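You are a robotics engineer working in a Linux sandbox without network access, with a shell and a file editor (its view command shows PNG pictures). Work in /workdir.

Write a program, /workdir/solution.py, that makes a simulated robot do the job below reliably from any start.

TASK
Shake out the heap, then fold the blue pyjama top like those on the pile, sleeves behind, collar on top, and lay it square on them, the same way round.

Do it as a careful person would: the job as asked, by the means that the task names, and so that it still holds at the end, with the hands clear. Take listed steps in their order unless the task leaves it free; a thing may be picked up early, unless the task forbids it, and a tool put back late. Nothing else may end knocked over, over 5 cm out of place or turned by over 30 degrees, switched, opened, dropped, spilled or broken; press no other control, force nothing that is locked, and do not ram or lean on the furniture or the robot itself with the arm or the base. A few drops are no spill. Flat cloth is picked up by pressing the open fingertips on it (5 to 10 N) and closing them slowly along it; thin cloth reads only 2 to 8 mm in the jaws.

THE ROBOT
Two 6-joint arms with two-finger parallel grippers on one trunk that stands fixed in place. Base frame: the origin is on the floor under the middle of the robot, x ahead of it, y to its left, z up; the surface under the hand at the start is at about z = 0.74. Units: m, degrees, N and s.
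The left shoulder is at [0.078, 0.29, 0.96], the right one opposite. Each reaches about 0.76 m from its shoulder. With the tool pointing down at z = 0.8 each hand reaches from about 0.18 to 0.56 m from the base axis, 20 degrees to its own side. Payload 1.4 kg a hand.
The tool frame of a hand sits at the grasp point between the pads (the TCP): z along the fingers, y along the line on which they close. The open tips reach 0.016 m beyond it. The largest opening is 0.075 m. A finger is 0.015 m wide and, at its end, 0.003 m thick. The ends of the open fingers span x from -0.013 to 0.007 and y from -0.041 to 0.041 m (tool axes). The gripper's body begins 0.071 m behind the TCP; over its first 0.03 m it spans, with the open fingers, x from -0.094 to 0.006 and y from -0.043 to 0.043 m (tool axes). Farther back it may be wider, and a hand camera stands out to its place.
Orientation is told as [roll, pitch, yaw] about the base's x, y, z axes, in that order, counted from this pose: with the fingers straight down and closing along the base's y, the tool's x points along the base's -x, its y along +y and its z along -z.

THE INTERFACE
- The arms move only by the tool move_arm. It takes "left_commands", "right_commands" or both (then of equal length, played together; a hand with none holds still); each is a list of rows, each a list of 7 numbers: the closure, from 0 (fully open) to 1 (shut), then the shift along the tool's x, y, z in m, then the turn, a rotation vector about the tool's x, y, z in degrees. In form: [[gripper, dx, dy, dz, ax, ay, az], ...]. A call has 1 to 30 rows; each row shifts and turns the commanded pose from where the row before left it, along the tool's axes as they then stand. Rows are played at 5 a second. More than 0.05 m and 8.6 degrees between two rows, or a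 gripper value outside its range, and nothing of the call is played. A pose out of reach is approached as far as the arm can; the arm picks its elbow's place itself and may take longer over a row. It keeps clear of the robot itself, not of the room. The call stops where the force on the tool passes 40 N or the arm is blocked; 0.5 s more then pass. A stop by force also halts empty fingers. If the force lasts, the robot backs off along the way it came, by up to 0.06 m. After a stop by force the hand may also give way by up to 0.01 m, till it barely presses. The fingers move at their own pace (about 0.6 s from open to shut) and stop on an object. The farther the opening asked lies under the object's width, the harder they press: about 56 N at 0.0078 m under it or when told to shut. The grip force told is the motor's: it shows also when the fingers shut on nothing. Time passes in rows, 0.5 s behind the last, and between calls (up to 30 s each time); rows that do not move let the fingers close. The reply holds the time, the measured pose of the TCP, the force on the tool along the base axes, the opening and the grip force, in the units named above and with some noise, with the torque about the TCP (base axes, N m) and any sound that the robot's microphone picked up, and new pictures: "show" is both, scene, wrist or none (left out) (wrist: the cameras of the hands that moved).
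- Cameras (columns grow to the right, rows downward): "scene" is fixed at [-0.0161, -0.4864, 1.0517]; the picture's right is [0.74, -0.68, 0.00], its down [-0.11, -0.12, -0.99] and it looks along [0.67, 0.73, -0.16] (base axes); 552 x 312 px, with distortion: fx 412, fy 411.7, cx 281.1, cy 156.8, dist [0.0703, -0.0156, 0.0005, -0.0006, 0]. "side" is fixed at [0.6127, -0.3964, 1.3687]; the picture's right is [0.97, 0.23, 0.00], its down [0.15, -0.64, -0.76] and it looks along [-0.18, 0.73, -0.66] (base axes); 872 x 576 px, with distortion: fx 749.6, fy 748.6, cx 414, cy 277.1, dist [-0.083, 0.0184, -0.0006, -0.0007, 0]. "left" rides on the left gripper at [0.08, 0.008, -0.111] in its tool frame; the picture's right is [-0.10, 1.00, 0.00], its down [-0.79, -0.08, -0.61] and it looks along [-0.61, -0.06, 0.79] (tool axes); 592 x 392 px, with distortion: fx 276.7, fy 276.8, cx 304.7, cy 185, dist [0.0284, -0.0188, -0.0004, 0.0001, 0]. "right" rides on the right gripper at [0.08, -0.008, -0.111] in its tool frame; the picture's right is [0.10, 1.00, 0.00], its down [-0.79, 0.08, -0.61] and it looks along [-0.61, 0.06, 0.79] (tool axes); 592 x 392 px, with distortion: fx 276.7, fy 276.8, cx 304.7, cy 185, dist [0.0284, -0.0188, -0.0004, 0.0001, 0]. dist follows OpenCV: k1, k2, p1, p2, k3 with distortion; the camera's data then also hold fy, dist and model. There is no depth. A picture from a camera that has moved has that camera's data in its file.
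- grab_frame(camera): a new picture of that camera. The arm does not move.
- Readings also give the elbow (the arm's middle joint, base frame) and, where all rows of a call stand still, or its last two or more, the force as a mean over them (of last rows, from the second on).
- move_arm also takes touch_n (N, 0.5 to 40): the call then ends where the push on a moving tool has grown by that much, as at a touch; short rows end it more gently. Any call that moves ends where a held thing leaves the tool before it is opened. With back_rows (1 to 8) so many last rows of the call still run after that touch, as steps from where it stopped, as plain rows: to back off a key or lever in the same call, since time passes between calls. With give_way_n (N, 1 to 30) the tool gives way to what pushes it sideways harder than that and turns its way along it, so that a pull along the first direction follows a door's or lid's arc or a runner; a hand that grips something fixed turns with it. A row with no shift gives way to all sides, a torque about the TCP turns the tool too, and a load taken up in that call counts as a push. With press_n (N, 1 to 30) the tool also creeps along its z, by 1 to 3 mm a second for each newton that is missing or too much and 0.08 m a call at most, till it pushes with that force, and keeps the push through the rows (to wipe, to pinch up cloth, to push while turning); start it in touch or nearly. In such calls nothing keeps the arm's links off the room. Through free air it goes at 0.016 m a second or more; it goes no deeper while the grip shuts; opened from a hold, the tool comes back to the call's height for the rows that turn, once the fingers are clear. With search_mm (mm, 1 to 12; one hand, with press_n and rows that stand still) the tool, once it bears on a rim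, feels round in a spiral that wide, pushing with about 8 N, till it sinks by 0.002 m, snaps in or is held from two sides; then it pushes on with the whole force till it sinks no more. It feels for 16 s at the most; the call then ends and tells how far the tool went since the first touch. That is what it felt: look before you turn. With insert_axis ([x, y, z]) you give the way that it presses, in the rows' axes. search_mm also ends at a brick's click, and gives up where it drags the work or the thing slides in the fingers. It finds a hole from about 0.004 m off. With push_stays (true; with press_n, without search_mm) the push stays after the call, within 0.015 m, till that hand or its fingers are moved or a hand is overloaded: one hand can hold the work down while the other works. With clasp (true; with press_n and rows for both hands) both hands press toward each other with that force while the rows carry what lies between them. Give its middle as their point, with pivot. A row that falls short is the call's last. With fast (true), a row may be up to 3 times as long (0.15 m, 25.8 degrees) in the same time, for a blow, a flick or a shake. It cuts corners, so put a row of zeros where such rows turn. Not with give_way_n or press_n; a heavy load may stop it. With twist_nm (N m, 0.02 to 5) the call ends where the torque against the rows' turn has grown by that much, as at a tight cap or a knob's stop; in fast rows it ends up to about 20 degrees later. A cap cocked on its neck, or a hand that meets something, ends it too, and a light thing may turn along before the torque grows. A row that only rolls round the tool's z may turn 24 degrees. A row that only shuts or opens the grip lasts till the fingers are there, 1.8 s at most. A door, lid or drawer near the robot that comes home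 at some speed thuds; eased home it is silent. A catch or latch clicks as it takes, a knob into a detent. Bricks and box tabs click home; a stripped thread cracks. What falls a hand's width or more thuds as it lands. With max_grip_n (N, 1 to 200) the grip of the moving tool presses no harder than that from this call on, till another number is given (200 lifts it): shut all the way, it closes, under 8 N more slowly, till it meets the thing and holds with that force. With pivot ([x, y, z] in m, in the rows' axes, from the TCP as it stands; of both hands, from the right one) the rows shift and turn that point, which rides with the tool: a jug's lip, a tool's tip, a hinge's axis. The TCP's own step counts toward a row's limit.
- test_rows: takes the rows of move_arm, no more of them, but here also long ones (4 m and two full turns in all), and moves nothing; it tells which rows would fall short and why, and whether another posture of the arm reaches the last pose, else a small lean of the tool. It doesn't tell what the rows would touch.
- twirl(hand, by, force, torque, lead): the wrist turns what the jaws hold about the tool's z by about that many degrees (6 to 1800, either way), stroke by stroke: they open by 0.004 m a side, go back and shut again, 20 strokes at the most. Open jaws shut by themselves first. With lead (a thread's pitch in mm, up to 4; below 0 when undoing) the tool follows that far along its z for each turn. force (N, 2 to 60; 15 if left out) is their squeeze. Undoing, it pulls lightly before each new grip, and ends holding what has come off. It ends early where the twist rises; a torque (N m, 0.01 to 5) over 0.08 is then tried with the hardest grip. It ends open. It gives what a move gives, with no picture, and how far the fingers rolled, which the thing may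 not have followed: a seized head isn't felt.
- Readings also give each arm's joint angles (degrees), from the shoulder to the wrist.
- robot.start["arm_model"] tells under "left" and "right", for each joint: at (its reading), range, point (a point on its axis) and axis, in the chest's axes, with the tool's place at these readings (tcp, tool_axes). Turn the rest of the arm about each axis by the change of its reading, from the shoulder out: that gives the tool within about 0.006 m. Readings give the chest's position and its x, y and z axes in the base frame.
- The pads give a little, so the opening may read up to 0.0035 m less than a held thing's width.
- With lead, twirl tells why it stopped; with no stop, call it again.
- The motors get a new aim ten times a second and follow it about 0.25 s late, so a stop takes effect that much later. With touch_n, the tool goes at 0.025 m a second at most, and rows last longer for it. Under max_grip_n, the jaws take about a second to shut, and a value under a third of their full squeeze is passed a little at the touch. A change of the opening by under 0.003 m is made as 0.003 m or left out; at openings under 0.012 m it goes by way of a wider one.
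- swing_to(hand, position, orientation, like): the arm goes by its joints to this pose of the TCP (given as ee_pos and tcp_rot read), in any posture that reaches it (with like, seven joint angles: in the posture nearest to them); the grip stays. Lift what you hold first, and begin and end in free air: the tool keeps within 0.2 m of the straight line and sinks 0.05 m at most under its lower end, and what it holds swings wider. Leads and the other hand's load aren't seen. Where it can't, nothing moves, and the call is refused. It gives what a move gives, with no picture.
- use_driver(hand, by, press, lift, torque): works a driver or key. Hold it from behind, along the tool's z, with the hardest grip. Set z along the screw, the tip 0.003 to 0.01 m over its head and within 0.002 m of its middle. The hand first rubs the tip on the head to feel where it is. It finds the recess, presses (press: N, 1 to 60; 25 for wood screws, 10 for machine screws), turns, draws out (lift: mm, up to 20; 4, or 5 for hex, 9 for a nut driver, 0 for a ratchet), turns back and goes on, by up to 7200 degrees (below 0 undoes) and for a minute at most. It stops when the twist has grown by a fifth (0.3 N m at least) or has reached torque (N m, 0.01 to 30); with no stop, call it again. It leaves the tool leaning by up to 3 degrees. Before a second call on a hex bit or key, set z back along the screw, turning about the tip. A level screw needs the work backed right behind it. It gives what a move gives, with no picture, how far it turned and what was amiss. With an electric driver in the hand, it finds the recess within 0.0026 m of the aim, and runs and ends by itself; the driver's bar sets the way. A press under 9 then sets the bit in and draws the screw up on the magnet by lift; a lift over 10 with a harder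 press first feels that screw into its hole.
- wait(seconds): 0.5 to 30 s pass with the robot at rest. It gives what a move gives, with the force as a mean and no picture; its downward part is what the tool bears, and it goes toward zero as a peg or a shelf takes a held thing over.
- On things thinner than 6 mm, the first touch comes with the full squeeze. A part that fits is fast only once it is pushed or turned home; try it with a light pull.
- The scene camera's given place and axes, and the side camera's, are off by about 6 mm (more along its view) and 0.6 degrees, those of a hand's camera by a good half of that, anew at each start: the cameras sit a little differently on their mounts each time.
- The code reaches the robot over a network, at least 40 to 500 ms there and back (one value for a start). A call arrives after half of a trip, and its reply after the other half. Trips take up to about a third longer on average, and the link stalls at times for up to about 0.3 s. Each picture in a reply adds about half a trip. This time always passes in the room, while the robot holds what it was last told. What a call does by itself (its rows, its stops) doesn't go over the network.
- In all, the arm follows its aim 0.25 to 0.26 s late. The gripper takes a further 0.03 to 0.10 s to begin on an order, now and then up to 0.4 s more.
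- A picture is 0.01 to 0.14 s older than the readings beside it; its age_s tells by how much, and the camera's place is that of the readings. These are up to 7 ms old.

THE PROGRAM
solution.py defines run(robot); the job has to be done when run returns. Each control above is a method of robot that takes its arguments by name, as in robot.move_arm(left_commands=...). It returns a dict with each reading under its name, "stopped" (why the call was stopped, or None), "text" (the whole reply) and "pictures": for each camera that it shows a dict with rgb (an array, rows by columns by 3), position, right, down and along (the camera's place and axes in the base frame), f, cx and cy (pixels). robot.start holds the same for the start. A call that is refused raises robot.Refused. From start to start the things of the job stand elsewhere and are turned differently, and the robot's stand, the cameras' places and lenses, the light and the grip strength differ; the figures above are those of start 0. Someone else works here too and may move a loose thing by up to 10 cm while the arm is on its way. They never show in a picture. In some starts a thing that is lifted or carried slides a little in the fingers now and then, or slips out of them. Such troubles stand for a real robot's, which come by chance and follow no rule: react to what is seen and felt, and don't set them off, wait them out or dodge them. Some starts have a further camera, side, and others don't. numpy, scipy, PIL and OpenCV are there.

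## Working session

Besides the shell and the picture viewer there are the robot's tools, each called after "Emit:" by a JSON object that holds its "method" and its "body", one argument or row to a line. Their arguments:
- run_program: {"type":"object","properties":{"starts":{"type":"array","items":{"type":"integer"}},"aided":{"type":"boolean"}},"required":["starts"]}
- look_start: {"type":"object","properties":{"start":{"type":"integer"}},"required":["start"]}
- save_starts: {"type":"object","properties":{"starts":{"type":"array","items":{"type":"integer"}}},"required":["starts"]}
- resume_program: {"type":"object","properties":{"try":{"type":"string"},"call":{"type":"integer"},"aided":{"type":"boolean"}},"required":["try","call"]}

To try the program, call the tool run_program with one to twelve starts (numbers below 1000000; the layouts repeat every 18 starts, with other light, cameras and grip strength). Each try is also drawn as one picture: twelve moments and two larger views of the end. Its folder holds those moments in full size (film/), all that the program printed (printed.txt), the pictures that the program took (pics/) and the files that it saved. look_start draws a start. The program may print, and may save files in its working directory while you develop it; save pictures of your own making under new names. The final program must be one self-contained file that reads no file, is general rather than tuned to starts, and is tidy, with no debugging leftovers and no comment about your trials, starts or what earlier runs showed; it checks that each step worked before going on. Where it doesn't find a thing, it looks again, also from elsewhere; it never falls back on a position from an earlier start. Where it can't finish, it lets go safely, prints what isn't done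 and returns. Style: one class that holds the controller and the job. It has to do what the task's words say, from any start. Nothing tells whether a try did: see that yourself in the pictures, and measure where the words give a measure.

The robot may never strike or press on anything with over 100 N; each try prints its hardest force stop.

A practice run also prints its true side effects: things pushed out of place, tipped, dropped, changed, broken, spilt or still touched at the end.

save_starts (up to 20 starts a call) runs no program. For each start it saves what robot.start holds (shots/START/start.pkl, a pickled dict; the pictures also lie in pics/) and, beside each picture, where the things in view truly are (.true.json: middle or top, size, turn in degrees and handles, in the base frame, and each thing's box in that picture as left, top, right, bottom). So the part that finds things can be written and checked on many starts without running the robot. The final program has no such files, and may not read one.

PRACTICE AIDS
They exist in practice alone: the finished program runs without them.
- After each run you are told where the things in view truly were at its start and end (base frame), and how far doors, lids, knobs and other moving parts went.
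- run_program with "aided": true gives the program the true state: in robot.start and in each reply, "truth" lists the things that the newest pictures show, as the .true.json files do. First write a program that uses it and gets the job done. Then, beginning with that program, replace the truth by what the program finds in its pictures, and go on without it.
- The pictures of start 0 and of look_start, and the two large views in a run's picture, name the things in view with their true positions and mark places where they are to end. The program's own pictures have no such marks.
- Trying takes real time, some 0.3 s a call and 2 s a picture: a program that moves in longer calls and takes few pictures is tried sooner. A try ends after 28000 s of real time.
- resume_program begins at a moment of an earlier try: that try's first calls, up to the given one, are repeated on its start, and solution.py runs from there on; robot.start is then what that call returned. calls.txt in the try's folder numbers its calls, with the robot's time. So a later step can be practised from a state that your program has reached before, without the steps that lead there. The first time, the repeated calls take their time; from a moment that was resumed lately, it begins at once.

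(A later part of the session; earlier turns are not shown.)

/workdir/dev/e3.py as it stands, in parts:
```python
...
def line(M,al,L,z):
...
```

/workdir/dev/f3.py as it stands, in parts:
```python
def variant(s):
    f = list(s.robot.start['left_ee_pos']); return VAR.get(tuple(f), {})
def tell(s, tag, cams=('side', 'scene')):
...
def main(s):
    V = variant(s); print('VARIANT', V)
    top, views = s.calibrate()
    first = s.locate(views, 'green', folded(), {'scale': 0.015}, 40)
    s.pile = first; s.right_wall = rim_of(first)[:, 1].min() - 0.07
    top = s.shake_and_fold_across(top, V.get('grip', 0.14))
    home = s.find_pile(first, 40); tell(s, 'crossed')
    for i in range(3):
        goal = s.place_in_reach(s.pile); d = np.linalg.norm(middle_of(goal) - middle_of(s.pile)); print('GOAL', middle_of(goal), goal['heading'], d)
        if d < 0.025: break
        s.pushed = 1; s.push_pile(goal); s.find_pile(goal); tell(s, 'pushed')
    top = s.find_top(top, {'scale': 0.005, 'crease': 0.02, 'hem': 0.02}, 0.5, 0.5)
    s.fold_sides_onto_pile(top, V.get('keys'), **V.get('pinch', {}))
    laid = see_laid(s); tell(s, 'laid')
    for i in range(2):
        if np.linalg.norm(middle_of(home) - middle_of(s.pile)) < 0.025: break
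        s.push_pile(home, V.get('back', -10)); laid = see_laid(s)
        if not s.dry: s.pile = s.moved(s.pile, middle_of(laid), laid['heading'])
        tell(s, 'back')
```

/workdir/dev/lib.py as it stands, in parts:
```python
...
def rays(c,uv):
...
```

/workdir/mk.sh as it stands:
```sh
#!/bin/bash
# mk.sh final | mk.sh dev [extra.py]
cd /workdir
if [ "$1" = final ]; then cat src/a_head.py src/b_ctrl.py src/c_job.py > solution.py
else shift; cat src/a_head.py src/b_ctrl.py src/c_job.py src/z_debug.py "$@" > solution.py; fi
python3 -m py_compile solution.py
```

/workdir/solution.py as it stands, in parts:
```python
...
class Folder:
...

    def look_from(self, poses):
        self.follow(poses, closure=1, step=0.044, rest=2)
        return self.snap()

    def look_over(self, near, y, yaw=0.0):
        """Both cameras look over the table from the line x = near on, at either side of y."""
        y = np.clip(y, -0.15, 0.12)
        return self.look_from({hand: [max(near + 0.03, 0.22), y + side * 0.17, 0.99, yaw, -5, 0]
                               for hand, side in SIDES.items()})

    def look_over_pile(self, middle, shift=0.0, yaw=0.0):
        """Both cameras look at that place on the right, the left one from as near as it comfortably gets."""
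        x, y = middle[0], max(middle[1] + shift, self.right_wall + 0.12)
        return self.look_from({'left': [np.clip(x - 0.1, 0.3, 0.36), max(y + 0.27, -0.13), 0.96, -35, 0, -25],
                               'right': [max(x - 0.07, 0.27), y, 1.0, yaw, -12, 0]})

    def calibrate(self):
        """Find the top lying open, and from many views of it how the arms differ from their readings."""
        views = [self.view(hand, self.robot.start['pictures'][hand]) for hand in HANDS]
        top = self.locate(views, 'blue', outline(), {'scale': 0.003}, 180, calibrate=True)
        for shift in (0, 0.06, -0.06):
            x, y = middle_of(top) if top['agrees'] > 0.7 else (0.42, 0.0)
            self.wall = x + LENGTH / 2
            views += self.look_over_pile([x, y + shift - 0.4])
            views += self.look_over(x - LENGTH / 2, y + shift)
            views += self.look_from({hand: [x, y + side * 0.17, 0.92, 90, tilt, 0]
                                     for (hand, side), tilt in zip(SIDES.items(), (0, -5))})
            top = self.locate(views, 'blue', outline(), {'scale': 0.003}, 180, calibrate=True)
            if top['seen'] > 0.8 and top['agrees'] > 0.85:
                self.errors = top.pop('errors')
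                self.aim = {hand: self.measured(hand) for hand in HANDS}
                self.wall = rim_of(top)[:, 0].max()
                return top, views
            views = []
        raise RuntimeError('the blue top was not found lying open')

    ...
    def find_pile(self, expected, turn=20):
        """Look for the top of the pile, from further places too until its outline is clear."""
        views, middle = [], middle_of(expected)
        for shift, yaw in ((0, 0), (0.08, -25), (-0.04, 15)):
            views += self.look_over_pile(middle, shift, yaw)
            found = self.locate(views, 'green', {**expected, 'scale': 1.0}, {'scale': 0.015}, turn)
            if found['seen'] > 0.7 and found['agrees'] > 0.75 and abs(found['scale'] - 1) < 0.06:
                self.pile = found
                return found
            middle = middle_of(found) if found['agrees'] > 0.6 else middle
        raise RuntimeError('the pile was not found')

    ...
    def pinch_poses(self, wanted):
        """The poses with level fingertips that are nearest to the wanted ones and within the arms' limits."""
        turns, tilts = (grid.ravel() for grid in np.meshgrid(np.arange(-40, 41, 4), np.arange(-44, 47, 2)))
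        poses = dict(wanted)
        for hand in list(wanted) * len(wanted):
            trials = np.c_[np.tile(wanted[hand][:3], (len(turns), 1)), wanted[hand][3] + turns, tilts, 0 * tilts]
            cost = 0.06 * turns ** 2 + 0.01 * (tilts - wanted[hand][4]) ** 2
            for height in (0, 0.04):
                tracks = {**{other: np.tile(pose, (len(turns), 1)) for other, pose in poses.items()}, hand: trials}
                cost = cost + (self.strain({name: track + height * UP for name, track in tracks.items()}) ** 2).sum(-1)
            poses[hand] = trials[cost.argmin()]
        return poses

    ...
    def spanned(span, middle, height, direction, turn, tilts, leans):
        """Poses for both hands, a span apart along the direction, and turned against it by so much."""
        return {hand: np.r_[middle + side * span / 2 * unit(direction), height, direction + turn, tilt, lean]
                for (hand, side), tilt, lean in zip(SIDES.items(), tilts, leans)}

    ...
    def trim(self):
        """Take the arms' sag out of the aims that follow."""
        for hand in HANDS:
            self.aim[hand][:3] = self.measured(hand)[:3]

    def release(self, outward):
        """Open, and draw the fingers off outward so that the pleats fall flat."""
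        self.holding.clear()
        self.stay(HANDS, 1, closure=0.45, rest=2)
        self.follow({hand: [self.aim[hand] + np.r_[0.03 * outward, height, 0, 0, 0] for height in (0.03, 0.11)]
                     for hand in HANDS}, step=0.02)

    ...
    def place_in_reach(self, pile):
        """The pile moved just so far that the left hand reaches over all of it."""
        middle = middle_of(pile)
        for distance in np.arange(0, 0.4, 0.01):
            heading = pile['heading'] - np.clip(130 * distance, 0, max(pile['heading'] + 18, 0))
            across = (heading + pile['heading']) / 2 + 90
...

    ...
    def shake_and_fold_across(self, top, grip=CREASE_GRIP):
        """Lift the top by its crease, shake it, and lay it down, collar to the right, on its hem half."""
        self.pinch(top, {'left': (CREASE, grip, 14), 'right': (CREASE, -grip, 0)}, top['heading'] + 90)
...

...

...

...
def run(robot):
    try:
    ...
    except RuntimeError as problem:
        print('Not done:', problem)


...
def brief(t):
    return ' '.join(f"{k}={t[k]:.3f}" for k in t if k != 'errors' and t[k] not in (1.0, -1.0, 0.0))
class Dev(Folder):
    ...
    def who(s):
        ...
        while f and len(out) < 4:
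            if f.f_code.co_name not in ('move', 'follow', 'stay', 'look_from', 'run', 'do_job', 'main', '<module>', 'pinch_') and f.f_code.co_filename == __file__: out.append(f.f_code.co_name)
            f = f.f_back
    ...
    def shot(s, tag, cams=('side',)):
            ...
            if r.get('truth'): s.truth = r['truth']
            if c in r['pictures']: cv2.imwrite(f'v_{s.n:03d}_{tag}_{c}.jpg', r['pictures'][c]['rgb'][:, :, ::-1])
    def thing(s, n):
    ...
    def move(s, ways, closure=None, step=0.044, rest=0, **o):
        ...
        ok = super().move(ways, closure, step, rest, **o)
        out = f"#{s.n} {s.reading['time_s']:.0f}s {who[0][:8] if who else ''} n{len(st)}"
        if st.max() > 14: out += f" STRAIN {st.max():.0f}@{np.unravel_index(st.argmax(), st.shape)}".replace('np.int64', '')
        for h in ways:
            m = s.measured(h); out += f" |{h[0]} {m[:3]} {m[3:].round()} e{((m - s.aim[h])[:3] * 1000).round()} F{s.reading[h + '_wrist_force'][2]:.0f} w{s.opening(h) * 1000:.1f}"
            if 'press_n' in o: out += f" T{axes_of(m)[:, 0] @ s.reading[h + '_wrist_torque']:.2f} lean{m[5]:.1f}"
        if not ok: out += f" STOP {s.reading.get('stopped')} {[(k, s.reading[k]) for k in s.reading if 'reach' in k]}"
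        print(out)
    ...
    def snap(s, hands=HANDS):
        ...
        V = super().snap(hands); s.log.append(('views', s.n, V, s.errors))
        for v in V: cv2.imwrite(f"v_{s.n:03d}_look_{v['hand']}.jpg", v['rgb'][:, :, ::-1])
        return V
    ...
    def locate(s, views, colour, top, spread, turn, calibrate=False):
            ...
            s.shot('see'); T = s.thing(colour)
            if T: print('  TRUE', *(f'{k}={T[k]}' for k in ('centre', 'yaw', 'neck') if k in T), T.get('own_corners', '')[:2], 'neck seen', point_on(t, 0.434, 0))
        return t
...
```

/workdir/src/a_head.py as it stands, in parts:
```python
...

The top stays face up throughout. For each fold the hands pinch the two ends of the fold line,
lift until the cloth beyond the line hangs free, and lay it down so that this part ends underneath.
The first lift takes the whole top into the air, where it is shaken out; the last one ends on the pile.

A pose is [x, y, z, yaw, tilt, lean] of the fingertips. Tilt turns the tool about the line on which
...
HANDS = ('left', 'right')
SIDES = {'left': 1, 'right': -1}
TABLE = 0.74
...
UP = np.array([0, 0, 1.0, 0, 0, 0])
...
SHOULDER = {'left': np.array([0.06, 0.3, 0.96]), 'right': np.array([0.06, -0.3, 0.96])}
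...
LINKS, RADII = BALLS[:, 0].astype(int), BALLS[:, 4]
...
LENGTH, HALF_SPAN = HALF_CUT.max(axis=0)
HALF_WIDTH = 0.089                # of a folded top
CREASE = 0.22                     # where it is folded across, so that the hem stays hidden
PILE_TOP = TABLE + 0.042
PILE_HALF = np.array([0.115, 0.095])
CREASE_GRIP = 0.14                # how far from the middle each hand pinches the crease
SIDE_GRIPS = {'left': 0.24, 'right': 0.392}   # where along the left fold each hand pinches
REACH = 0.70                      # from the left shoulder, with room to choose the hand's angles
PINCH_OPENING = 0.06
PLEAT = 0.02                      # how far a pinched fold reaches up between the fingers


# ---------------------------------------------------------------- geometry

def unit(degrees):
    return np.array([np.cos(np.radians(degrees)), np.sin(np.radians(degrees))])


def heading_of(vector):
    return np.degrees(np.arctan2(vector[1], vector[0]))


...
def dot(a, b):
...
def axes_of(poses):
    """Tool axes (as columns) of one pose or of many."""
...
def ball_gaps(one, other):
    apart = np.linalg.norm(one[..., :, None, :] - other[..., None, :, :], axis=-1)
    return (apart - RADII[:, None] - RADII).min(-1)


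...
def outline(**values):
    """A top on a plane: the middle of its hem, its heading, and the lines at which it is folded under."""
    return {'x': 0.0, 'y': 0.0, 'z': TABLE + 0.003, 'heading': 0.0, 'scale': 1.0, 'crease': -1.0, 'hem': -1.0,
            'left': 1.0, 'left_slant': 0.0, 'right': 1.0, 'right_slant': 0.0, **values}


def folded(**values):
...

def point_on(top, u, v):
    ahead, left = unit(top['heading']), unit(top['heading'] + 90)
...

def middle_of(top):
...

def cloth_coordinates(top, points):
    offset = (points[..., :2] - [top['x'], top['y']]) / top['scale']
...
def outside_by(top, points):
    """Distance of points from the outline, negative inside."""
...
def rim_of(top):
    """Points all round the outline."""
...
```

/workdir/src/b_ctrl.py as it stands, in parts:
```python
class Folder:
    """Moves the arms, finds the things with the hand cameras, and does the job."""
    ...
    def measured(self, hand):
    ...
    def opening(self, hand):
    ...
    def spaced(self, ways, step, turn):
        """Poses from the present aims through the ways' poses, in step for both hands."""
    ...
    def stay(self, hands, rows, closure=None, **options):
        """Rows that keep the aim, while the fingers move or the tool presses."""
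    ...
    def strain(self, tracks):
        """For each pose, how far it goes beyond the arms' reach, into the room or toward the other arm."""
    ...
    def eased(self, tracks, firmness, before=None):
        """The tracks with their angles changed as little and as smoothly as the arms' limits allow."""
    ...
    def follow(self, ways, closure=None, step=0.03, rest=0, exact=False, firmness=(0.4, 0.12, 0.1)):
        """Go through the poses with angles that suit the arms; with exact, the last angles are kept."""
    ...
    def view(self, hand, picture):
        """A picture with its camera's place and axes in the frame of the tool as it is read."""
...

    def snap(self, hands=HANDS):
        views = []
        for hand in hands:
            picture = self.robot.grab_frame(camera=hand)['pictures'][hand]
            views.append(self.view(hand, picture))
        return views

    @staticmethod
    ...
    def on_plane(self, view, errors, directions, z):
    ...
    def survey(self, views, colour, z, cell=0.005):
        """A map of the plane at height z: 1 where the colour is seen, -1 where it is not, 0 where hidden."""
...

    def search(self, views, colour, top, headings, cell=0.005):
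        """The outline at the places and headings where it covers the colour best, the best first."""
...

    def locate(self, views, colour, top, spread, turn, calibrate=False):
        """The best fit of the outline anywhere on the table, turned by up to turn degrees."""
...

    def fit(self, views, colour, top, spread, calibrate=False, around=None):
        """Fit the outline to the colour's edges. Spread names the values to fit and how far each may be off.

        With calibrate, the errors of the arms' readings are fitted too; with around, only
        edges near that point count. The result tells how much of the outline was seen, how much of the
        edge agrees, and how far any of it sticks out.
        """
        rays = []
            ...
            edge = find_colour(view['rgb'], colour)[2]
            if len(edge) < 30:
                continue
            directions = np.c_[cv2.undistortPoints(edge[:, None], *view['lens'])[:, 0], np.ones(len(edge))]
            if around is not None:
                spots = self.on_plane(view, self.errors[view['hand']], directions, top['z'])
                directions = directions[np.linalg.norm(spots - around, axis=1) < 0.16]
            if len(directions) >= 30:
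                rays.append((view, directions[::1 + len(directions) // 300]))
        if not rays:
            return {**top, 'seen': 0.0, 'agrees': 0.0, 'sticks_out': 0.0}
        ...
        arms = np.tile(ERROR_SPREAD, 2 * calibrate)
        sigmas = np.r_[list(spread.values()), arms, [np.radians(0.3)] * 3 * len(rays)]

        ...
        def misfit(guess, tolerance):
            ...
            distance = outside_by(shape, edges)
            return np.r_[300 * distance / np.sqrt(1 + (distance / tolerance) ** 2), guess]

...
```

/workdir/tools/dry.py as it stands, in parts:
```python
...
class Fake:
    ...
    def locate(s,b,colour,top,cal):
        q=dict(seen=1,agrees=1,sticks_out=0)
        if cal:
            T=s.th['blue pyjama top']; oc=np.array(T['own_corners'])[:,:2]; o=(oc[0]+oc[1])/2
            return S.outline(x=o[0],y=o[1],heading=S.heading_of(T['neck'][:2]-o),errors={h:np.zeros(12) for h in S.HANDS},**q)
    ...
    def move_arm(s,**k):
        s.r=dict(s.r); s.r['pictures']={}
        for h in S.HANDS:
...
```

```bash
cd /workdir && rm -rf old4 && mkdir old4 && cp src/*.py dev/f3.py old4/ && python3 - <<'EOF'
import re
a=open('src/a_head.py').read()
a=a.replace('''The top stays face up throughout. For each fold the hands pinch the two ends of the fold line,
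lift until the cloth beyond the line hangs free, and lay it down so that this part ends underneath.
The first lift takes the whole top into the air, where it is shaken out; the last one ends on the pile.
''','''The top stays face up and is lifted twice, each time pinched at the two ends of a fold line.
First it is lifted by its crease, shaken out, and laid down with the hem half underneath. Then it is
lifted by its left fold and laid on the pile to and fro, so that both sleeves end underneath. That takes
both hands: a pile beyond the left arm's reach is slid nearer for it, and slid back afterwards.
''')
old=a[a.index("CREASE_GRIP = 0.14"):a.index("\n\n# ---------------------------------------------------------------- geometry")]
a=a.replace(old,'''REACH = 0.70                      # from the left shoulder, with room to choose the hand's angles
PINCH_OPENING = 0.06
PLEAT = 0.02                      # how far a pinched fold reaches up between the fingers
NEAT = 0.025                      # how far the folded top's edges may lie from the pile's

# Where each hand pinches (u, v) and how it is tilted: on the crease, and on the left fold.
ON_CREASE = {'left': (CREASE, 0.14, 14), 'right': (CREASE, -0.14, 0)}
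ON_LEFT_FOLD = {'left': (0.24, HALF_WIDTH, 30), 'right': (0.392, HALF_WIDTH, 2)}

# The way of the left fold over the pile, as (left of its middle, above its top).
HANGING, TO_THE_RIGHT, TURNING = (0.123, 0.335), [(0.103, 0.325), (-0.047, 0.215)], (-0.096, 0.178)
COMING_BACK, SETTING_DOWN = (0.023, 0.05), [(0.043, 0.032), (0.069, 0.024)]
SHAKE, FIRM, SPAN = 0.065, (0.5, 0.5, 0.05), 0.0
''')
a=a.replace('''def point_on(top, u, v):''','''def halved(**values):
    """A top folded across, whose sleeves may lie drawn in a little."""
    return outline(**{'z': TABLE + 0.005, 'crease': CREASE, 'hem': 2 * CREASE - 0.01,
                      'left': 0.24, 'left_slant': -0.135, 'right': 0.24, 'right_slant': -0.135, **values})


def point_on(top, u, v):''')
a=a.replace('''def cloth_coordinates(top, points):''','''def from_middle(top, ahead, left):
    return (middle_of(top) + np.multiply.outer(ahead, unit(top['heading']))
            + np.multiply.outer(left, unit(top['heading'] + 90)))


def placed(top, middle, heading):
    turned = {**top, 'heading': heading}
    x, y = middle - middle_of(turned) + [top['x'], top['y']]
    return {**turned, 'x': x, 'y': y}


def apart(one, other):
    return np.linalg.norm(middle_of(one) - middle_of(other))


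def cloth_coordinates(top, points):''')
a=a.replace('''    apart = np.linalg.norm(one[..., :, None, :] - other[..., None, :, :], axis=-1)
    return (apart - RADII[:, None] - RADII).min(-1)''','''    distances = np.linalg.norm(one[..., :, None, :] - other[..., None, :, :], axis=-1)
    return (distances - RADII[:, None] - RADII).min(-1)''')
open('src/a_head.py','w').write(a)

b=open('src/b_ctrl.py').read()
b=b.replace('''    def snap(self, hands=HANDS):
        views = []
        for hand in hands:
            picture = self.robot.grab_frame(camera=hand)['pictures'][hand]
            views.append(self.view(hand, picture))
        return views
''','''    def snap(self):
        return [self.view(hand, self.robot.grab_frame(camera=hand)['pictures'][hand]) for hand in HANDS]
''')
b=b.replace("calibrate=False, around=None):","calibrate=False):")
b=b.replace('''        With calibrate, the errors of the arms' readings are fitted too; with around, only
        edges near that point count. The result tells how much of the outline was seen, how much of the
        edge agrees, and how far any of it sticks out.
''','''        With calibrate, the errors of the arms' readings are fitted too. The result tells how much
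        of the outline was seen, how much of the edge agrees with it, and how far any of it sticks out.
''')
b=b.replace('''            if len(edge) < 30:
                continue
            directions = np.c_[cv2.undistortPoints(edge[:, None], *view['lens'])[:, 0], np.ones(len(edge))]
            if around is not None:
                spots = self.on_plane(view, self.errors[view['hand']], directions, top['z'])
                directions = directions[np.linalg.norm(spots - around, axis=1) < 0.16]
            if len(directions) >= 30:
                rays.append((view, directions[::1 + len(directions) // 300]))
''','''            if len(edge) >= 30:
                directions = np.c_[cv2.undistortPoints(edge[:, None], *view['lens'])[:, 0], np.ones(len(edge))]
                rays.append((view, directions[::1 + len(edge) // 300]))
''')
b=b.replace("[np.radians(0.3)] * 3","[np.radians(0.4)] * 3").replace("np.r_[300 * distance","np.r_[150 * distance")
b=b.replace('''    def search(self''','''    def mismatch(self, views, colour, top, spots):
        """How much of what is seen near these spots is at odds with the outline."""
        grid, votes = self.survey(views, colour, top['z'])
        near = np.linalg.norm(grid[..., None, :] - spots, axis=-1).min(-1) < 0.2
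        distance, votes = outside_by(top, grid[near]), votes[near]
        return np.sum((abs(distance) > 0.015) & (distance * votes > 0)) / max(np.sum((distance < 0) & (votes != 0)), 300)

    def search(self''')
open('src/b_ctrl.py','w').write(b)
EOF
cat > src/c_job.py <<'EOF'

    # ------------------------------------------------------------ looking for things

    def look_from(self, poses):
        self.follow(poses, closure=1, step=0.044, rest=2)
        return self.snap()

    def look_over_table(self, near, y):
        """Both cameras look over the table from the line x = near on, at either side of y."""
        y = np.clip(y, -0.15, 0.12)
        return self.look_from({hand: [max(near + 0.03, 0.22), y + side * 0.17, 0.99, 0, -5, 0]
                               for hand, side in SIDES.items()})

    def look_over_pile(self, middle, shift=0.0, yaw=0.0):
        """Both cameras look at that place on the right, the left one from as near as it comfortably gets."""
        x, y = middle[0], max(middle[1] + shift, self.right_wall + 0.12)
        return self.look_from({'left': [np.clip(x - 0.1, 0.3, 0.36), max(y + 0.27, -0.13), 0.96, -35, 0, -25],
                               'right': [max(x - 0.095, 0.26), y, 1.0, yaw, -10, 0]})

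    def find_open_top(self, views):
        """Find the top lying open, and from many views of it how the arms differ from their readings."""
        top = self.locate(views, 'blue', outline(), {'scale': 0.003}, 180, calibrate=True)
        for shift in (0, 0.06, -0.06):
            x, y = middle_of(top) if top['agrees'] > 0.7 else (0.42, 0.0)
            self.wall = min(self.wall, x + LENGTH / 2)
            views = views + self.look_over_pile([x, y + shift - 0.4])
            views += self.look_over_table(x - LENGTH / 2, y + shift)
            views += self.look_from({hand: [x, y + side * 0.17, 0.92, 90, tilt, 0]
                                     for (hand, side), tilt in zip(SIDES.items(), (0, -5))})
            top = self.locate(views, 'blue', outline(), {'scale': 0.003}, 180, calibrate=True)
            if top['seen'] > 0.8 and top['agrees'] > 0.8:
                self.errors = top.pop('errors')
                self.aim = {hand: self.measured(hand) for hand in HANDS}
                self.wall = rim_of(top)[:, 0].max()
                return top, views
            views = []
        raise RuntimeError('the blue top was not found lying open')

    def find_halved_top(self, expected):
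        """Look for the top that is folded across, from further places too until its outline is clear."""
        spread = {'scale': 0.003, 'crease': 0.02, 'hem': 0.02,
                  'left': 0.02, 'left_slant': 0.1, 'right': 0.02, 'right_slant': 0.1}
        views, top = [], expected
        for shift, turn in ((0, 0), (0.06, -15), (-0.06, 15)):
            views += self.look_from({'left': [*point_on(top, CREASE, shift), 1.0, top['heading'] + turn, -3, 0],
                                     'right': [0.25, middle_of(top)[1] - 0.24, 1.0, turn, 0, 0]})
            top = self.locate(views, 'blue', halved(heading=expected['heading']), spread, 30)
            if top['seen'] > 0.6 and top['agrees'] > 0.75:
                return top
            top = top if top['agrees'] > 0.5 else expected
        if top is expected:
            raise RuntimeError('the blue top was not found folded across')
        return top

    def find_top_again(self, top):
        if top['crease'] > 0:
            return self.find_halved_top(top)
        return self.find_open_top(self.look_over_table(top['x'], top['y']))[0]

    def find_pile(self, middle, heading, views=()):
        """Look for the pile's top in these views, and from further places until its outline is clear."""
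        for shift, yaw in ((0, 0), (0.08, -25), (-0.04, 15), (-0.1, -10)):
            views = views or self.look_over_pile(middle, shift, heading + yaw)
            found = self.locate(views, 'green', folded(heading=heading), {'scale': 0.015}, 40)
            if found['seen'] > 0.7 and found['agrees'] > 0.75 and abs(found['scale'] - 1) < 0.06:
                self.pile = placed(folded(), middle_of(found), found['heading'])
                return self.pile
            views, middle = (), middle_of(found) if found['agrees'] > 0.6 else middle
        raise RuntimeError('the pile was not found')

    def find_laid_top(self):
        """Look for the folded top on the pile, from further places too until its outline is clear."""
        views, expected = [], {**self.pile, 'z': PILE_TOP + 0.012}
        for shift, yaw in ((0, 0), (0.06, -20), (-0.04, 15)):
            views += self.look_over_pile(middle_of(expected), shift, expected['heading'] + yaw)
            top = self.locate(views, 'blue', expected, {'left': 0.01, 'right': 0.01, 'crease': 0.02}, 10)
            if top['seen'] > 0.7 and top['agrees'] > 0.55:
                return top
        raise RuntimeError('the blue top was not found folded on the pile')

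    # ------------------------------------------------------------ handling cloth

    def pinch_poses(self, wanted):
        """The poses with level fingertips that are nearest to the wanted ones and within the arms' limits."""
        turns, tilts = (grid.ravel() for grid in np.meshgrid(np.arange(-40, 41, 4), np.arange(-44, 47, 2)))
        poses = dict(wanted)
        for hand in 2 * HANDS:
            trials = np.c_[np.tile(wanted[hand][:3], (len(turns), 1)), wanted[hand][3] + turns, tilts, 0 * tilts]
            cost = 0.06 * turns ** 2 + 0.01 * (tilts - wanted[hand][4]) ** 2
            for height in (0, 0.04):
                tracks = {**{other: np.tile(pose, (len(turns), 1)) for other, pose in poses.items()}, hand: trials}
                cost = cost + (self.strain({name: track + height * UP for name, track in tracks.items()}) ** 2).sum(-1)
            poses[hand] = trials[cost.argmin()]
        return poses

    def pinch(self, spots):
        """Press the open fingertips on the cloth, close them and lift a little.

        Returns the poses in which they first pressed on it, or None if a hand got nothing.
        """
        self.move({hand: spot + 0.018 * UP for hand, spot in spots.items()}, step=0.02, rest=2)
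        self.aim = {hand: self.measured(hand) for hand in HANDS}
        self.move({hand: spot + np.r_[-0.013 * axes_of(spot)[:2, 2], 0.008, 0, 0, 0] for hand, spot in spots.items()},
                  rest=1)
        self.stay(HANDS, 6, press_n=7)
        touch = {hand: self.measured(hand) for hand in HANDS}
        if all(np.linalg.norm((touch[hand] - spots[hand])[:3]) < 0.03 for hand in HANDS):
            if not self.stay(HANDS, 5, closure=1, rest=1, press_n=7):
                self.stay(HANDS, 1, closure=1, rest=2)
            self.holding = set(HANDS)
            self.move({hand: touch[hand] + 0.035 * UP for hand in HANDS}, step=0.02)
            if self.holds():
                return touch
            self.move({hand: touch[hand] + 0.012 * UP for hand in HANDS}, step=0.02)
        self.release(np.zeros(2))
        return None

    def holds(self):
        return all(0.001 < self.opening(hand) < 0.02 for hand in HANDS)

    def take(self, top, places, turn):
        """Pinch the top at the places; where it has moved or a pinch does not take, look again and try anew.

        Returns the top, and the poses in which the hands took it.
        """
        settled = False
        for _ in range(5):
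            spots = self.pinch_poses({hand: np.r_[point_on(top, u, v), top['z'] - 0.003, top['heading'] + turn, tilt, 0]
                                      for hand, (u, v, tilt) in places.items()})
            self.follow({hand: spot + 0.06 * UP for hand, spot in spots.items()}, closure=1 - PINCH_OPENING / 0.075,
                        step=0.04, rest=2, exact=True)
            if settled or self.mismatch(self.snap(), 'blue', top, [spot[:2] for spot in spots.values()]) < 0.04:
                touch = self.pinch(spots)
                if touch:
                    return top, touch
            before, top = top, self.find_top_again(top)
            settled = apart(top, before) < 0.015
        raise RuntimeError('the blue top could not be pinched')

    @staticmethod
    def spanned(span, middle, height, direction, tilts, leans, turn=0):
        """Poses for both hands, a span apart along the direction, and turned against it by so much."""
        return {hand: np.r_[middle + side * span / 2 * unit(direction), height, direction + turn, tilt, lean]
                for (hand, side), tilt, lean in zip(SIDES.items(), tilts, leans)}

    def carry(self, *keys, **options):
        """Take the top through these pairs of poses."""
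        self.follow({hand: [key[hand] for key in keys] for hand in HANDS}, **{'step': 0.025, **options})
        if not self.holds():
            raise RuntimeError('the blue top slipped from a hand')
        if any(np.linalg.norm((self.measured(hand) - keys[-1][hand])[:3]) > 0.06 for hand in HANDS):
            raise RuntimeError('the hands were stopped while they carried the blue top')

    def trim(self):
        """Take the arms' sag out of the aims that follow."""
        for hand in HANDS:
            self.aim[hand][:3] = self.measured(hand)[:3]

    def release(self, outward):
        """Open, and draw the fingers off outward so that the pleats fall flat."""
        self.holding.clear()
        self.stay(HANDS, 1, closure=0.45, rest=2)
        self.follow({hand: [self.aim[hand] + np.r_[0.03 * outward, height, 0, 0, 0] for height in (0.03, 0.11)]
                     for hand in HANDS}, step=0.02)

    def let_go(self):
        """Lower whatever is still held, and take the hands off it."""
        if self.holding:
            self.follow({hand: np.r_[aim[:2], min(aim[2], PILE_TOP + 0.04), aim[3:]] for hand, aim in self.aim.items()})
            self.release(np.zeros(2))

    # ------------------------------------------------------------ sliding the pile

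    def place_in_reach(self, pile):
        """The pile moved just so far that the left hand reaches over all of it."""
        middle = middle_of(pile)
        for distance in np.arange(0, 0.4, 0.01):
            heading = pile['heading'] - np.clip(130 * distance, 0, max(pile['heading'] + 18, 0))
            across = (heading + pile['heading']) / 2 + 90
            way = heading_of([np.clip(middle[0], 0.38, min(self.wall - 0.25, 0.44)) - middle[0], distance])
            goal = placed(pile, middle + distance * unit(np.clip(way, across - 22, across + 22)), heading)
            if np.linalg.norm(from_middle(goal, -0.093, -HALF_WIDTH) - SHOULDER['left'][:2]) < REACH:
                break
        return goal

    def slide_pile(self, goal):
        """Push the pile with the right fingertips, at the spot on its side that also turns it as wanted."""
        pile, turn = self.pile, goal['heading'] - self.pile['heading']
        side = np.sign((middle_of(goal) - middle_of(pile)) @ unit(pile['heading'] + 90))
        starts, ends = (from_middle(shape, np.linspace(-0.06, 0.06, 49), -side * PILE_HALF[1]) for shape in (pile, goal))
        levers, ways = (starts + ends - middle_of(pile) - middle_of(goal)) / 2, ends - starts
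        turns = (levers[:, 0] * ways[:, 1] - levers[:, 1] * ways[:, 0]) / (0.08 ** 2 + dot(levers, levers))
        best = abs(np.degrees(turns) - turn).argmin()
        start, end, off = starts[best], ends[best], -side * unit(pile['heading'] + 90)
        if side > 0:
            angles = (pile['heading'], np.clip(200 * (start[0] - 0.32), 0, 38), -6)
            gap, firmness = 0.027, (0.4, 0.05, 0.6)
        else:
            angles = (pile['heading'] + 75, -10, 0)
            gap, firmness = 0.045, (0.2, 0.6, 0.05)

        def pose(point, away, height):
            return np.r_[point + away * off, TABLE + height, angles]

        self.follow({'right': pose(start, gap, 0.13)}, closure=1, step=0.044, firmness=firmness)
        self.pile = None
        if self.follow({'right': pose(start, gap, 0.025)}, step=0.02, rest=1, firmness=firmness):
            self.aim['right'][:3] = self.measured('right')[:3]
            push = self.spaced({'right': [pose(start, gap - 0.01, 0.013), pose(end, 0.004, 0.013)]}, 0.012, 8)
            self.move(self.eased(push, firmness), rest=1)
        end = self.aim['right'][:2]
        self.follow({'right': [pose(end, 0.02, 0.02), pose(end, gap, 0.14)]}, firmness=firmness)
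        self.pile = goal

    def bring_pile_in_reach(self):
        for _ in range(4):
            goal = self.place_in_reach(self.pile)
            if apart(goal, self.pile) < 0.025:
                return
            self.slide_pile(goal)
            self.find_pile(middle_of(goal), goal['heading'])
        raise RuntimeError('the pile could not be slid within reach of both hands')

    def put_pile_back(self, home, top):
        """Slide the pile home, following it by the top that now covers it."""
        for _ in range(3):
            pile, before = self.pile, top
            if apart(home, pile) < 0.025:
                return
            self.slide_pile(home)
            top = self.find_laid_top()
            self.pile = placed(pile, middle_of(pile) + middle_of(top) - middle_of(before),
                               pile['heading'] + top['heading'] - before['heading'])
        if apart(home, self.pile) > 0.05:
            raise RuntimeError('the pile is not back in its place')

    # ------------------------------------------------------------ the job

    def shake_and_fold_across(self, top):
        """Lift the top by its crease, shake it, and lay it down, collar to the right, on its hem half."""
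        top, touch = self.take(top, ON_CREASE, 90)
        left, right = touch['left'], touch['right']
        span, tilts = np.linalg.norm((left - right)[:2]) + 0.003, (left[4], right[4])
        self.carry(self.spanned(span, (left + right)[:2] / 2 - [0.04, 0], 1.06, heading_of(left - right), tilts, (-15, -15)))
        self.move({hand: [aim + [SHAKE / 2, 0, -SHAKE, 0, 0, 0], aim] * 4 for hand, aim in self.aim.items()},
                  step=0.1, rest=4, fast=True)
        heading, middle = -78, np.array([np.clip(self.wall - 0.26, 0.405, 0.42), 0.02])

        def key(ahead, height, leans):
            return self.spanned(span, middle + ahead * unit(heading), TABLE + height, heading + 90, tilts, leans)

        self.carry(key(0.13, 0.245, (-45, -10)), rest=4)
        self.trim()
        self.carry(key(0.125, 0.212, (-45, -10)), key(-0.02, 0.083, (-33, -17)), step=0.015)
        self.trim()
        self.carry(key(-0.075, 0.028, (-27, -20)), key(PLEAT - 0.115, 0.02, (-25, -20)), step=0.015)
        self.release(-unit(heading))
        return self.find_halved_top(placed(halved(), middle, heading))

    def fold_sides_onto_pile(self, top):
        """Lift the top by its left fold and lay it on the pile, to the right and back, sleeves underneath."""
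        top, touch = self.take(top, ON_LEFT_FOLD, 0)
        left, right = touch['left'], touch['right']
        middle, direction = (left + right)[:2] / 2, heading_of(left - right)
        span, tilts = np.linalg.norm((left - right)[:2]) + SPAN, np.array([left[4], right[4]])
        ahead = cloth_coordinates(top, middle)[0] - (LENGTH + top['crease']) / 2
        heading = self.pile['heading']

        def key(aside, height):
            high = max(height - 0.08, 0) / 0.24
            return self.spanned(span, from_middle(self.pile, ahead, aside), PILE_TOP + height, heading + 180,
                                tilts + [0, 6 * high], (-50, 35 * high), -180)

        self.carry(self.spanned(span, middle - [0.05, 0], 0.98, direction, tilts, (-10, 10), -180),
                   self.spanned(span, np.array([0.42, middle[1] - 0.04]), 1.11, direction + 15, tilts, (-20, 30), -180),
                   firmness=FIRM)
        self.carry(key(*HANGING), rest=4, firmness=FIRM)
        self.trim()
        self.carry(*(key(*place) for place in TO_THE_RIGHT), step=0.02, firmness=FIRM)
        self.trim()
        self.carry(key(*TURNING), step=0.015, rest=2, firmness=FIRM)
        self.carry(key(*COMING_BACK), step=0.015, firmness=FIRM)
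        self.trim()
        self.carry(*(key(*place) for place in SETTING_DOWN), step=0.015, firmness=FIRM)
        self.release(unit(heading + 90))
        return self.find_laid_top()

    def lies_neatly(self, top):
        """Whether the corners of the folded top lie on those of the pile, with nothing sticking out."""
        corners = [point_on(shape, np.array([shape['crease'], LENGTH])[:, None], np.array([shape['left'], -shape['right']]))
                   for shape in (top, self.pile)]
        u, v = (np.subtract(*pair) for pair in zip(*(cloth_coordinates(self.pile, points) for points in corners)))
        return max(abs(u).max(), abs(v).max()) < NEAT and top['sticks_out'] < 0.015

    def do_job(self):
        top, views = self.find_open_top([self.view(hand, self.robot.start['pictures'][hand]) for hand in HANDS])
        self.find_pile(middle_of(top) - [0, 0.4], 0, views)
        self.right_wall = rim_of(self.pile)[:, 1].min() - 0.07
        top = self.shake_and_fold_across(top)
        home = self.find_pile(middle_of(self.pile), self.pile['heading'])
        self.bring_pile_in_reach()
        top = self.fold_sides_onto_pile(self.find_halved_top(top))
        neat = self.lies_neatly(top)
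        self.put_pile_back(home, top)
        if not neat:
            raise RuntimeError('the blue top is on the pile, but does not lie square on it')
        print('Done: the blue top lies folded on the pile.')


def run(robot):
    folder = Folder(robot)
    try:
        folder.do_job()
    except (RuntimeError, robot.Refused) as problem:
        folder.let_go()
        print('Not done:', problem)
EOF
cat > src/z_debug.py <<'EOF'


# ================= DEV ONLY =================
import pickle, time, sys
np.set_printoptions(precision=3, suppress=True, linewidth=200)
def brief(t):
    return ' '.join(f"{k}={t[k]:.3f}" for k in t if k != 'errors' and t[k] not in (1.0, -1.0, 0.0))
class Dev(Folder):
    def __init__(s, robot):
        super().__init__(robot); s.log = []; s.n = 0; s.truth = robot.start.get('truth'); s.dry = type(robot).__name__ == 'Fake'
    def who(s):
        f = sys._getframe(2); out = []
        while f and len(out) < 4:
            if f.f_code.co_name not in ('move', 'follow', 'stay', 'look_from', 'run', 'do_job', 'main', '<module>') and f.f_code.co_filename == __file__: out.append(f.f_code.co_name)
            f = f.f_back
        return out
    def shot(s, tag, cams=('side',)):
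        if s.dry: return
        for c in cams:
            try: r = s.robot.grab_frame(camera=c)
            except s.robot.Refused: continue
            if r.get('truth'): s.truth = r['truth']
            if c in r['pictures']: cv2.imwrite(f'v_{s.n:03d}_{tag}_{c}.jpg', r['pictures'][c]['rgb'][:, :, ::-1])
    def thing(s, n):
        return next((t for t in s.truth or [] if n in t['name']), None)
    def tell(s, tag, cams=('side', 'scene')):
        s.n += 1; s.shot(tag, cams)
        if s.dry: return
        T = s.thing('blue')
        if T: print('  TELL', s.n, tag, T.get('own_corners'), 'neck', T.get('neck'), 'top', T.get('top_z'), 'corners', T.get('corners'))
        for c in ('green', 'red'):
            T = s.thing(c)
            if T: print('     ', c, T['centre'], T['yaw'] + 90)
    def move(s, ways, closure=None, step=0.044, rest=0, **o):
        tr = s.spaced(ways, step, 8.5); st = s.strain(tr); who = s.who(); s.n += 1
        ok = super().move(ways, closure, step, rest, **o)
        out = f"#{s.n} {s.reading['time_s']:.0f}s {who[0][:8] if who else ''} n{len(st)}"
        if st.max() > 14: out += f" STRAIN {st.max():.0f}@{np.unravel_index(st.argmax(), st.shape)}".replace('np.int64', '')
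        for h in ways:
            m = s.measured(h); out += f" |{h[0]} {m[:3]} {m[3:].round()} e{((m - s.aim[h])[:3] * 1000).round()} F{s.reading[h + '_wrist_force'][2]:.0f} w{s.opening(h) * 1000:.1f}"
            if 'press_n' in o: out += f" T{axes_of(m)[:, 0] @ s.reading[h + '_wrist_torque']:.2f}"
        if not ok: out += f" STOP {s.reading.get('stopped')} {[(k, s.reading[k]) for k in s.reading if 'reach' in k]}"
        print(out)
        if who and (who[0] == 'carry' and 'fold_sides_onto_pile' in who or who[0] == 'shake_and_fold_across' or (who[0] == 'pinch' and s.holding)):
            s.shot(who[0][:5], ('side', 'scene'))
            T = s.thing('blue')
            if T and who[0] == 'carry': print('      hem', T.get('own_corners', [])[:2], 'slv', T.get('own_corners', [])[2:], 'neck', T.get('neck'))
        return ok
    def snap(s):
        if s.dry: return [{'hand': h} for h in HANDS]
        V = super().snap(); s.log.append(('views', s.n, V, s.errors))
        for v in V: cv2.imwrite(f"v_{s.n:03d}_look_{v['hand']}.jpg", v['rgb'][:, :, ::-1])
        return V
    def mismatch(s, views, colour, top, spots):
        if s.dry: return 0
        m = super().mismatch(views, colour, top, spots); print(f'   mismatch {colour} {m:.3f}'); return m
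    def slide_pile(s, goal):
        s.pushed = 1; print('  SLIDE', middle_of(s.pile), round(s.pile['heading']), '->', middle_of(goal), round(goal['heading'])); super().slide_pile(goal)
    def find_laid_top(s):
        t = super().find_laid_top(); s.tell('back' if getattr(s, 'laid', 0) else 'laid'); s.laid = 1; return t
    def lies_neatly(s, top):
        ok = super().lies_neatly(top); print('  NEAT', ok); return ok
    def find_pile(s, middle, heading, views=()):
        s.want = placed(folded(), middle, heading); return super().find_pile(middle, heading, views)
    def find_halved_top(s, expected):
        s.want = expected; return super().find_halved_top(expected)
    def locate(s, views, colour, top, spread, turn, calibrate=False):
        if s.dry: return s.robot.locate(s, colour, s.want if colour == 'green' or 0.744 < top['z'] < 0.77 else top, calibrate)
        t = super().locate(views, colour, top, spread, turn, calibrate); s.log.append(('locate', s.n, colour, dict(t), top))
        print('  SEE', colour, brief(t), 'mid', middle_of(t), *([np.degrees(v[:6]).round(1) for v in t['errors'].values()] if calibrate and 'errors' in t else []))
        if s.truth is not None:
            s.shot('see'); T = s.thing(colour)
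            if T: print('  TRUE', *(f'{k}={T[k]}' for k in ('centre', 'yaw', 'neck') if k in T), T.get('own_corners', '')[:2], 'neck seen', point_on(t, 0.434, 0))
        return t
def run(robot):
    b = Dev(robot); t = time.time(); out = sys.stdout
    if not b.dry: sys.stdout = open('log.txt', 'w', buffering=1)
    V = globals().get('VAR', {}).get(tuple(robot.start['left_ee_pos']), {}); print('VARIANT', V); globals().update({**DEFAULTS, **V})
    try: b.do_job()
    except (RuntimeError, robot.Refused) as problem: print('Not done:', problem); print('Not done:', problem, file=out); b.let_go()
    finally:
        sys.stdout = out
        b.shot('end', ('side', 'scene')); pickle.dump(b.log, open('log.pkl', 'wb')); print('real', round(time.time() - t))
DEFAULTS = {k: v for k, v in globals().items() if k.isupper()}
EOF
./mk.sh dev && python3 tools/dry.py 11 24 | cut -c1-200 | grep -v "look_\|find_" | sed 's/ e\[[^]]*\] F[-0-9]* w[0-9.]*//g'
```

```text
===== 11
VARIANT {}
#4 12s take n4 |l [0.491 0.172 0.8  ] [91. 14. -0.] |r [ 0.498 -0.108  0.8  ] [91. -0. -0.]
#5 14s pinch n3 |l [0.491 0.172 0.758] [91. 14.  0.] |r [ 0.498 -0.108  0.758] [91. -0.  0.]
#6 15s pinch n1 |l [0.491 0.169 0.748] [91. 14. -0.] |r [ 0.498 -0.108  0.748] [91. -0.  0.]
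#7 17s pinch n6 |l [0.491 0.169 0.748] [91. 14. -0.] T0.04 |r [ 0.498 -0.108  0.748] [91. -0.  0.] T0.05
#8 19s pinch n5 |l [0.491 0.169 0.748] [91. 14. -0.] T0.04 |r [ 0.498 -0.108  0.748] [91. -0.  0.] T0.05
#9 21s pinch n2 |l [0.491 0.169 0.786] [91. 14. -0.] |r [ 0.498 -0.108  0.786] [91. -0.  0.]
#10 24s carry n12 |l [0.451 0.171 1.063] [ 91.  10. -20.] |r [ 0.458 -0.109  1.063] [ 91.   4. -20.]
#11 27s shake_an n8 |l [0.451 0.171 1.063] [ 91.  10. -20.] |r [ 0.458 -0.109  1.063] [ 91.   4. -20.]
#12 34s carry n25 |l [ 0.584 -0.078  0.988] [ 15.  19. -47.] |r [ 0.31  -0.136  0.988] [ 14.   3. -10.]
#13 38s carry n16 |l [0.553 0.069 0.823] [ 12.  14. -35.] |r [0.279 0.01  0.823] [ 12.  -0. -16.]
#14 41s carry n8 |l [0.537 0.142 0.76 ] [ 12.  14. -28.] |r [0.263 0.084 0.76 ] [ 12.   1. -18.]
#15 42s release n1 |l [0.537 0.142 0.76 ] [ 12.  14. -28.] |r [0.263 0.084 0.76 ] [ 12.   1. -18.]
#16 44s release n7 |l [0.531 0.171 0.87 ] [ 12.  13. -26.] |r [0.257 0.113 0.87 ] [13.  6. -7.]
  SLIDE [ 0.513 -0.405] -10 -> [ 0.494 -0.266] -18
#19 54s slide_pi n5 |r [ 0.524 -0.531  0.87 ] [-9. 29. -9.]
#20 57s slide_pi n6 |r [ 0.524 -0.531  0.765] [-10.  41.  -7.]
#21 61s slide_pi n15 |r [ 0.494 -0.371  0.753] [-10.  38.  -6.]
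#22 63s slide_pi n6 |r [ 0.49  -0.397  0.88 ] [-10.  38.  -6.]
#25 73s take n12 |l [0.487 0.131 0.802] [-78.  30.   0.] |r [ 0.519 -0.017  0.802] [-78. -10.   0.]
#26 75s pinch n3 |l [0.487 0.131 0.76 ] [-78.  30.   0.] |r [ 0.519 -0.017  0.76 ] [-78. -10.   0.]
#27 77s pinch n1 |l [0.486 0.138 0.75 ] [-78.  30.   0.] |r [ 0.519 -0.019  0.75 ] [-78. -10.   0.]
#28 79s pinch n6 |l [0.486 0.138 0.75 ] [-78.  30.   0.] T-0.03 |r [ 0.519 -0.019  0.75 ] [-78. -10.   0.] T-0.05
#29 81s pinch n5 |l [0.486 0.138 0.75 ] [-78.  30.   0.] T-0.03 |r [ 0.519 -0.019  0.75 ] [-78. -10.   0.] T-0.05
#30 82s pinch n2 |l [0.486 0.138 0.788] [-78.  30.   0.] |r [ 0.519 -0.019  0.788] [-78. -10.   0.]
#31 86s carry n15 |l [0.384 0.091 1.113] [-62.  33.  -3.] |r [ 0.456 -0.052  1.113] [-64. -10.  27.]
#32 92s carry n24 |l [ 0.435 -0.118  1.12 ] [-19.  30. -48.] |r [ 0.588 -0.168  1.12 ] [-20.  -3.  81.]
#33 96s carry n16 |l [ 0.382 -0.28   0.997] [-18.  30. -50.] |r [ 0.535 -0.329  0.997] [-25.   2.  53.]
#34 99s carry n7 |l [ 0.367 -0.326  0.96 ] [-18.  30. -53.] |r [ 0.52  -0.376  0.96 ] [-25.   4.  40.]
#35 102s carry n12 |l [ 0.404 -0.213  0.832] [-18.  30. -51.] |r [ 0.557 -0.263  0.832] [-22.  -4.  35.]
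#36 105s carry n8 |l [ 0.418 -0.169  0.806] [-18.  30. -51.] |r [ 0.571 -0.219  0.806] [-21.  -5.  41.]
#37 106s release n1 |l [ 0.418 -0.169  0.806] [-18.  30. -51.] |r [ 0.571 -0.219  0.806] [-21.  -5.  41.]
#38 109s release n7 |l [ 0.428 -0.141  0.916] [-18.  30. -51.] |r [ 0.58  -0.191  0.916] [-22.   0.  42.]
  NEAT True
  SLIDE [ 0.494 -0.266] -18 -> [ 0.513 -0.405] -10
#41 117s slide_pi n20 |r [ 0.494 -0.119  0.87 ] [53.  3. -1.]
#42 119s slide_pi n6 |r [ 0.494 -0.119  0.765] [55. -3.  0.]
#43 124s slide_pi n17 |r [ 0.486 -0.3    0.753] [ 57. -10.   0.]
#44 126s slide_pi n6 |r [ 0.5   -0.257  0.88 ] [58. -9. -4.]
Done: the blue top lies folded on the pile.
real 3
WALLS far/left/right [0.042 0.142 0.095] time 130
===== 24
VARIANT {}
#4 12s take n4 |l [0.391 0.226 0.8  ] [93. 14. -0.] |r [ 0.404 -0.054  0.8  ] [93. -0.  0.]
#5 14s pinch n3 |l [0.391 0.226 0.758] [93. 14.  0.] |r [ 0.404 -0.054  0.758] [93. -0.  0.]
#6 15s pinch n1 |l [0.391 0.223 0.748] [93. 14.  0.] |r [ 0.404 -0.054  0.748] [93. -0. -0.]
#7 17s pinch n6 |l [0.391 0.223 0.748] [93. 14.  0.] T0.01 |r [ 0.404 -0.054  0.748] [93. -0. -0.] T-0.02
#8 19s pinch n5 |l [0.391 0.223 0.748] [93. 14.  0.] T0.01 |r [ 0.404 -0.054  0.748] [93. -0. -0.] T-0.02
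#9 21s pinch n2 |l [0.391 0.223 0.786] [93. 14.  0.] |r [ 0.404 -0.054  0.786] [93. -0. -0.]
#10 24s carry n12 |l [0.351 0.224 1.063] [ 92.  12. -18.] |r [ 0.364 -0.055  1.063] [ 93.   6. -17.]
#11 27s shake_an n8 |l [0.351 0.224 1.063] [ 92.  12. -18.] |r [ 0.364 -0.055  1.063] [ 93.   6. -17.]
#12 33s carry n19 |l [ 0.569 -0.078  0.988] [ 15.  19. -45.] |r [ 0.295 -0.136  0.988] [14.  2. -9.]
#13 37s carry n16 |l [0.538 0.069 0.823] [ 12.  14. -34.] |r [0.264 0.01  0.823] [ 12.  -0. -16.]
#14 39s carry n8 |l [0.522 0.142 0.76 ] [ 12.  14. -27.] |r [0.248 0.084 0.76 ] [ 12.  -2. -17.]
#15 41s release n1 |l [0.522 0.142 0.76 ] [ 12.  14. -27.] |r [0.248 0.084 0.76 ] [ 12.  -2. -17.]
#16 43s release n7 |l [0.516 0.171 0.87 ] [ 12.  14. -27.] |r [0.242 0.113 0.87 ] [12.  3. -6.]
  SLIDE [ 0.333 -0.392] 4 -> [ 0.376 -0.291] -10
#19 53s slide_pi n5 |r [ 0.292 -0.517  0.87 ] [  9. -18. -11.]
#20 55s slide_pi n6 |r [ 0.292 -0.517  0.765] [  9. -26. -10.]
#21 60s slide_pi n16 |r [ 0.31  -0.379  0.753] [ 4. -5. -6.]
#22 62s slide_pi n6 |r [ 0.312 -0.406  0.88 ] [ 4. -3. -6.]
#25 70s take n10 |l [0.472 0.131 0.802] [-78.  36.   0.] |r [ 0.504 -0.017  0.802] [-78.   2.   0.]
#26 72s pinch n3 |l [0.472 0.131 0.76 ] [-78.  36.  -0.] |r [ 0.504 -0.017  0.76 ] [-78.   2.   0.]
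#27 74s pinch n1 |l [0.471 0.139 0.75 ] [-78.  36.   0.] |r [ 0.504 -0.017  0.75 ] [-78.   2.  -0.]
#28 76s pinch n6 |l [0.471 0.139 0.75 ] [-78.  36.   0.] T-0.01 |r [ 0.504 -0.017  0.75 ] [-78.   2.  -0.] T0.02
#29 78s pinch n5 |l [0.471 0.139 0.75 ] [-78.  36.   0.] T-0.01 |r [ 0.504 -0.017  0.75 ] [-78.   2.  -0.] T0.02
#30 79s pinch n2 |l [0.471 0.139 0.788] [-78.  36.   0.] |r [ 0.504 -0.017  0.788] [-78.   2.  -0.]
#31 83s carry n15 |l [0.384 0.092 1.113] [-63.  37. -11.] |r [ 0.456 -0.05   1.113] [-64.   2.  27.]
#32 87s carry n12 |l [ 0.297 -0.151  1.12 ] [-11.  36. -39.] |r [ 0.454 -0.18   1.12 ] [-12.  10.  42.]
#33 90s carry n12 |l [ 0.267 -0.319  0.997] [-12.  35. -58.] |r [ 0.423 -0.347  0.997] [-12.   7.  38.]
#34 93s carry n5 |l [ 0.258 -0.367  0.96 ] [-12.  34. -85.] |r [ 0.415 -0.395  0.96 ] [-11.   5.  24.]
#35 96s carry n12 |l [ 0.279 -0.25   0.832] [-10.  32. -35.] |r [ 0.436 -0.278  0.832] [-10.   2.  10.]
#36 98s carry n5 |l [ 0.288 -0.205  0.806] [-11.  26. -13.] |r [ 0.444 -0.233  0.806] [-9.  1. 22.]
#37 99s release n1 |l [ 0.288 -0.205  0.806] [-11.  26. -13.] |r [ 0.444 -0.233  0.806] [-9.  1. 22.]
#38 102s release n7 |l [ 0.293 -0.175  0.916] [-11.  26. -13.] |r [ 0.45  -0.204  0.916] [-10.   2.  22.]
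  NEAT True
  SLIDE [ 0.376 -0.291] -10 -> [ 0.333 -0.392] 4
#41 108s slide_pi n12 |r [ 0.421 -0.157  0.87 ] [57. -7.  8.]
#42 110s slide_pi n6 |r [ 0.421 -0.157  0.765] [ 64. -10.   6.]
#43 114s slide_pi n15 |r [ 0.347 -0.292  0.753] [ 65. -10.   1.]
#44 116s slide_pi n6 |r [ 0.355 -0.248  0.88 ] [ 65. -10.   0.]
Done: the blue top lies folded on the pile.
real 2
WALLS far/left/right [0.027 0.176 0.061] time 121
```

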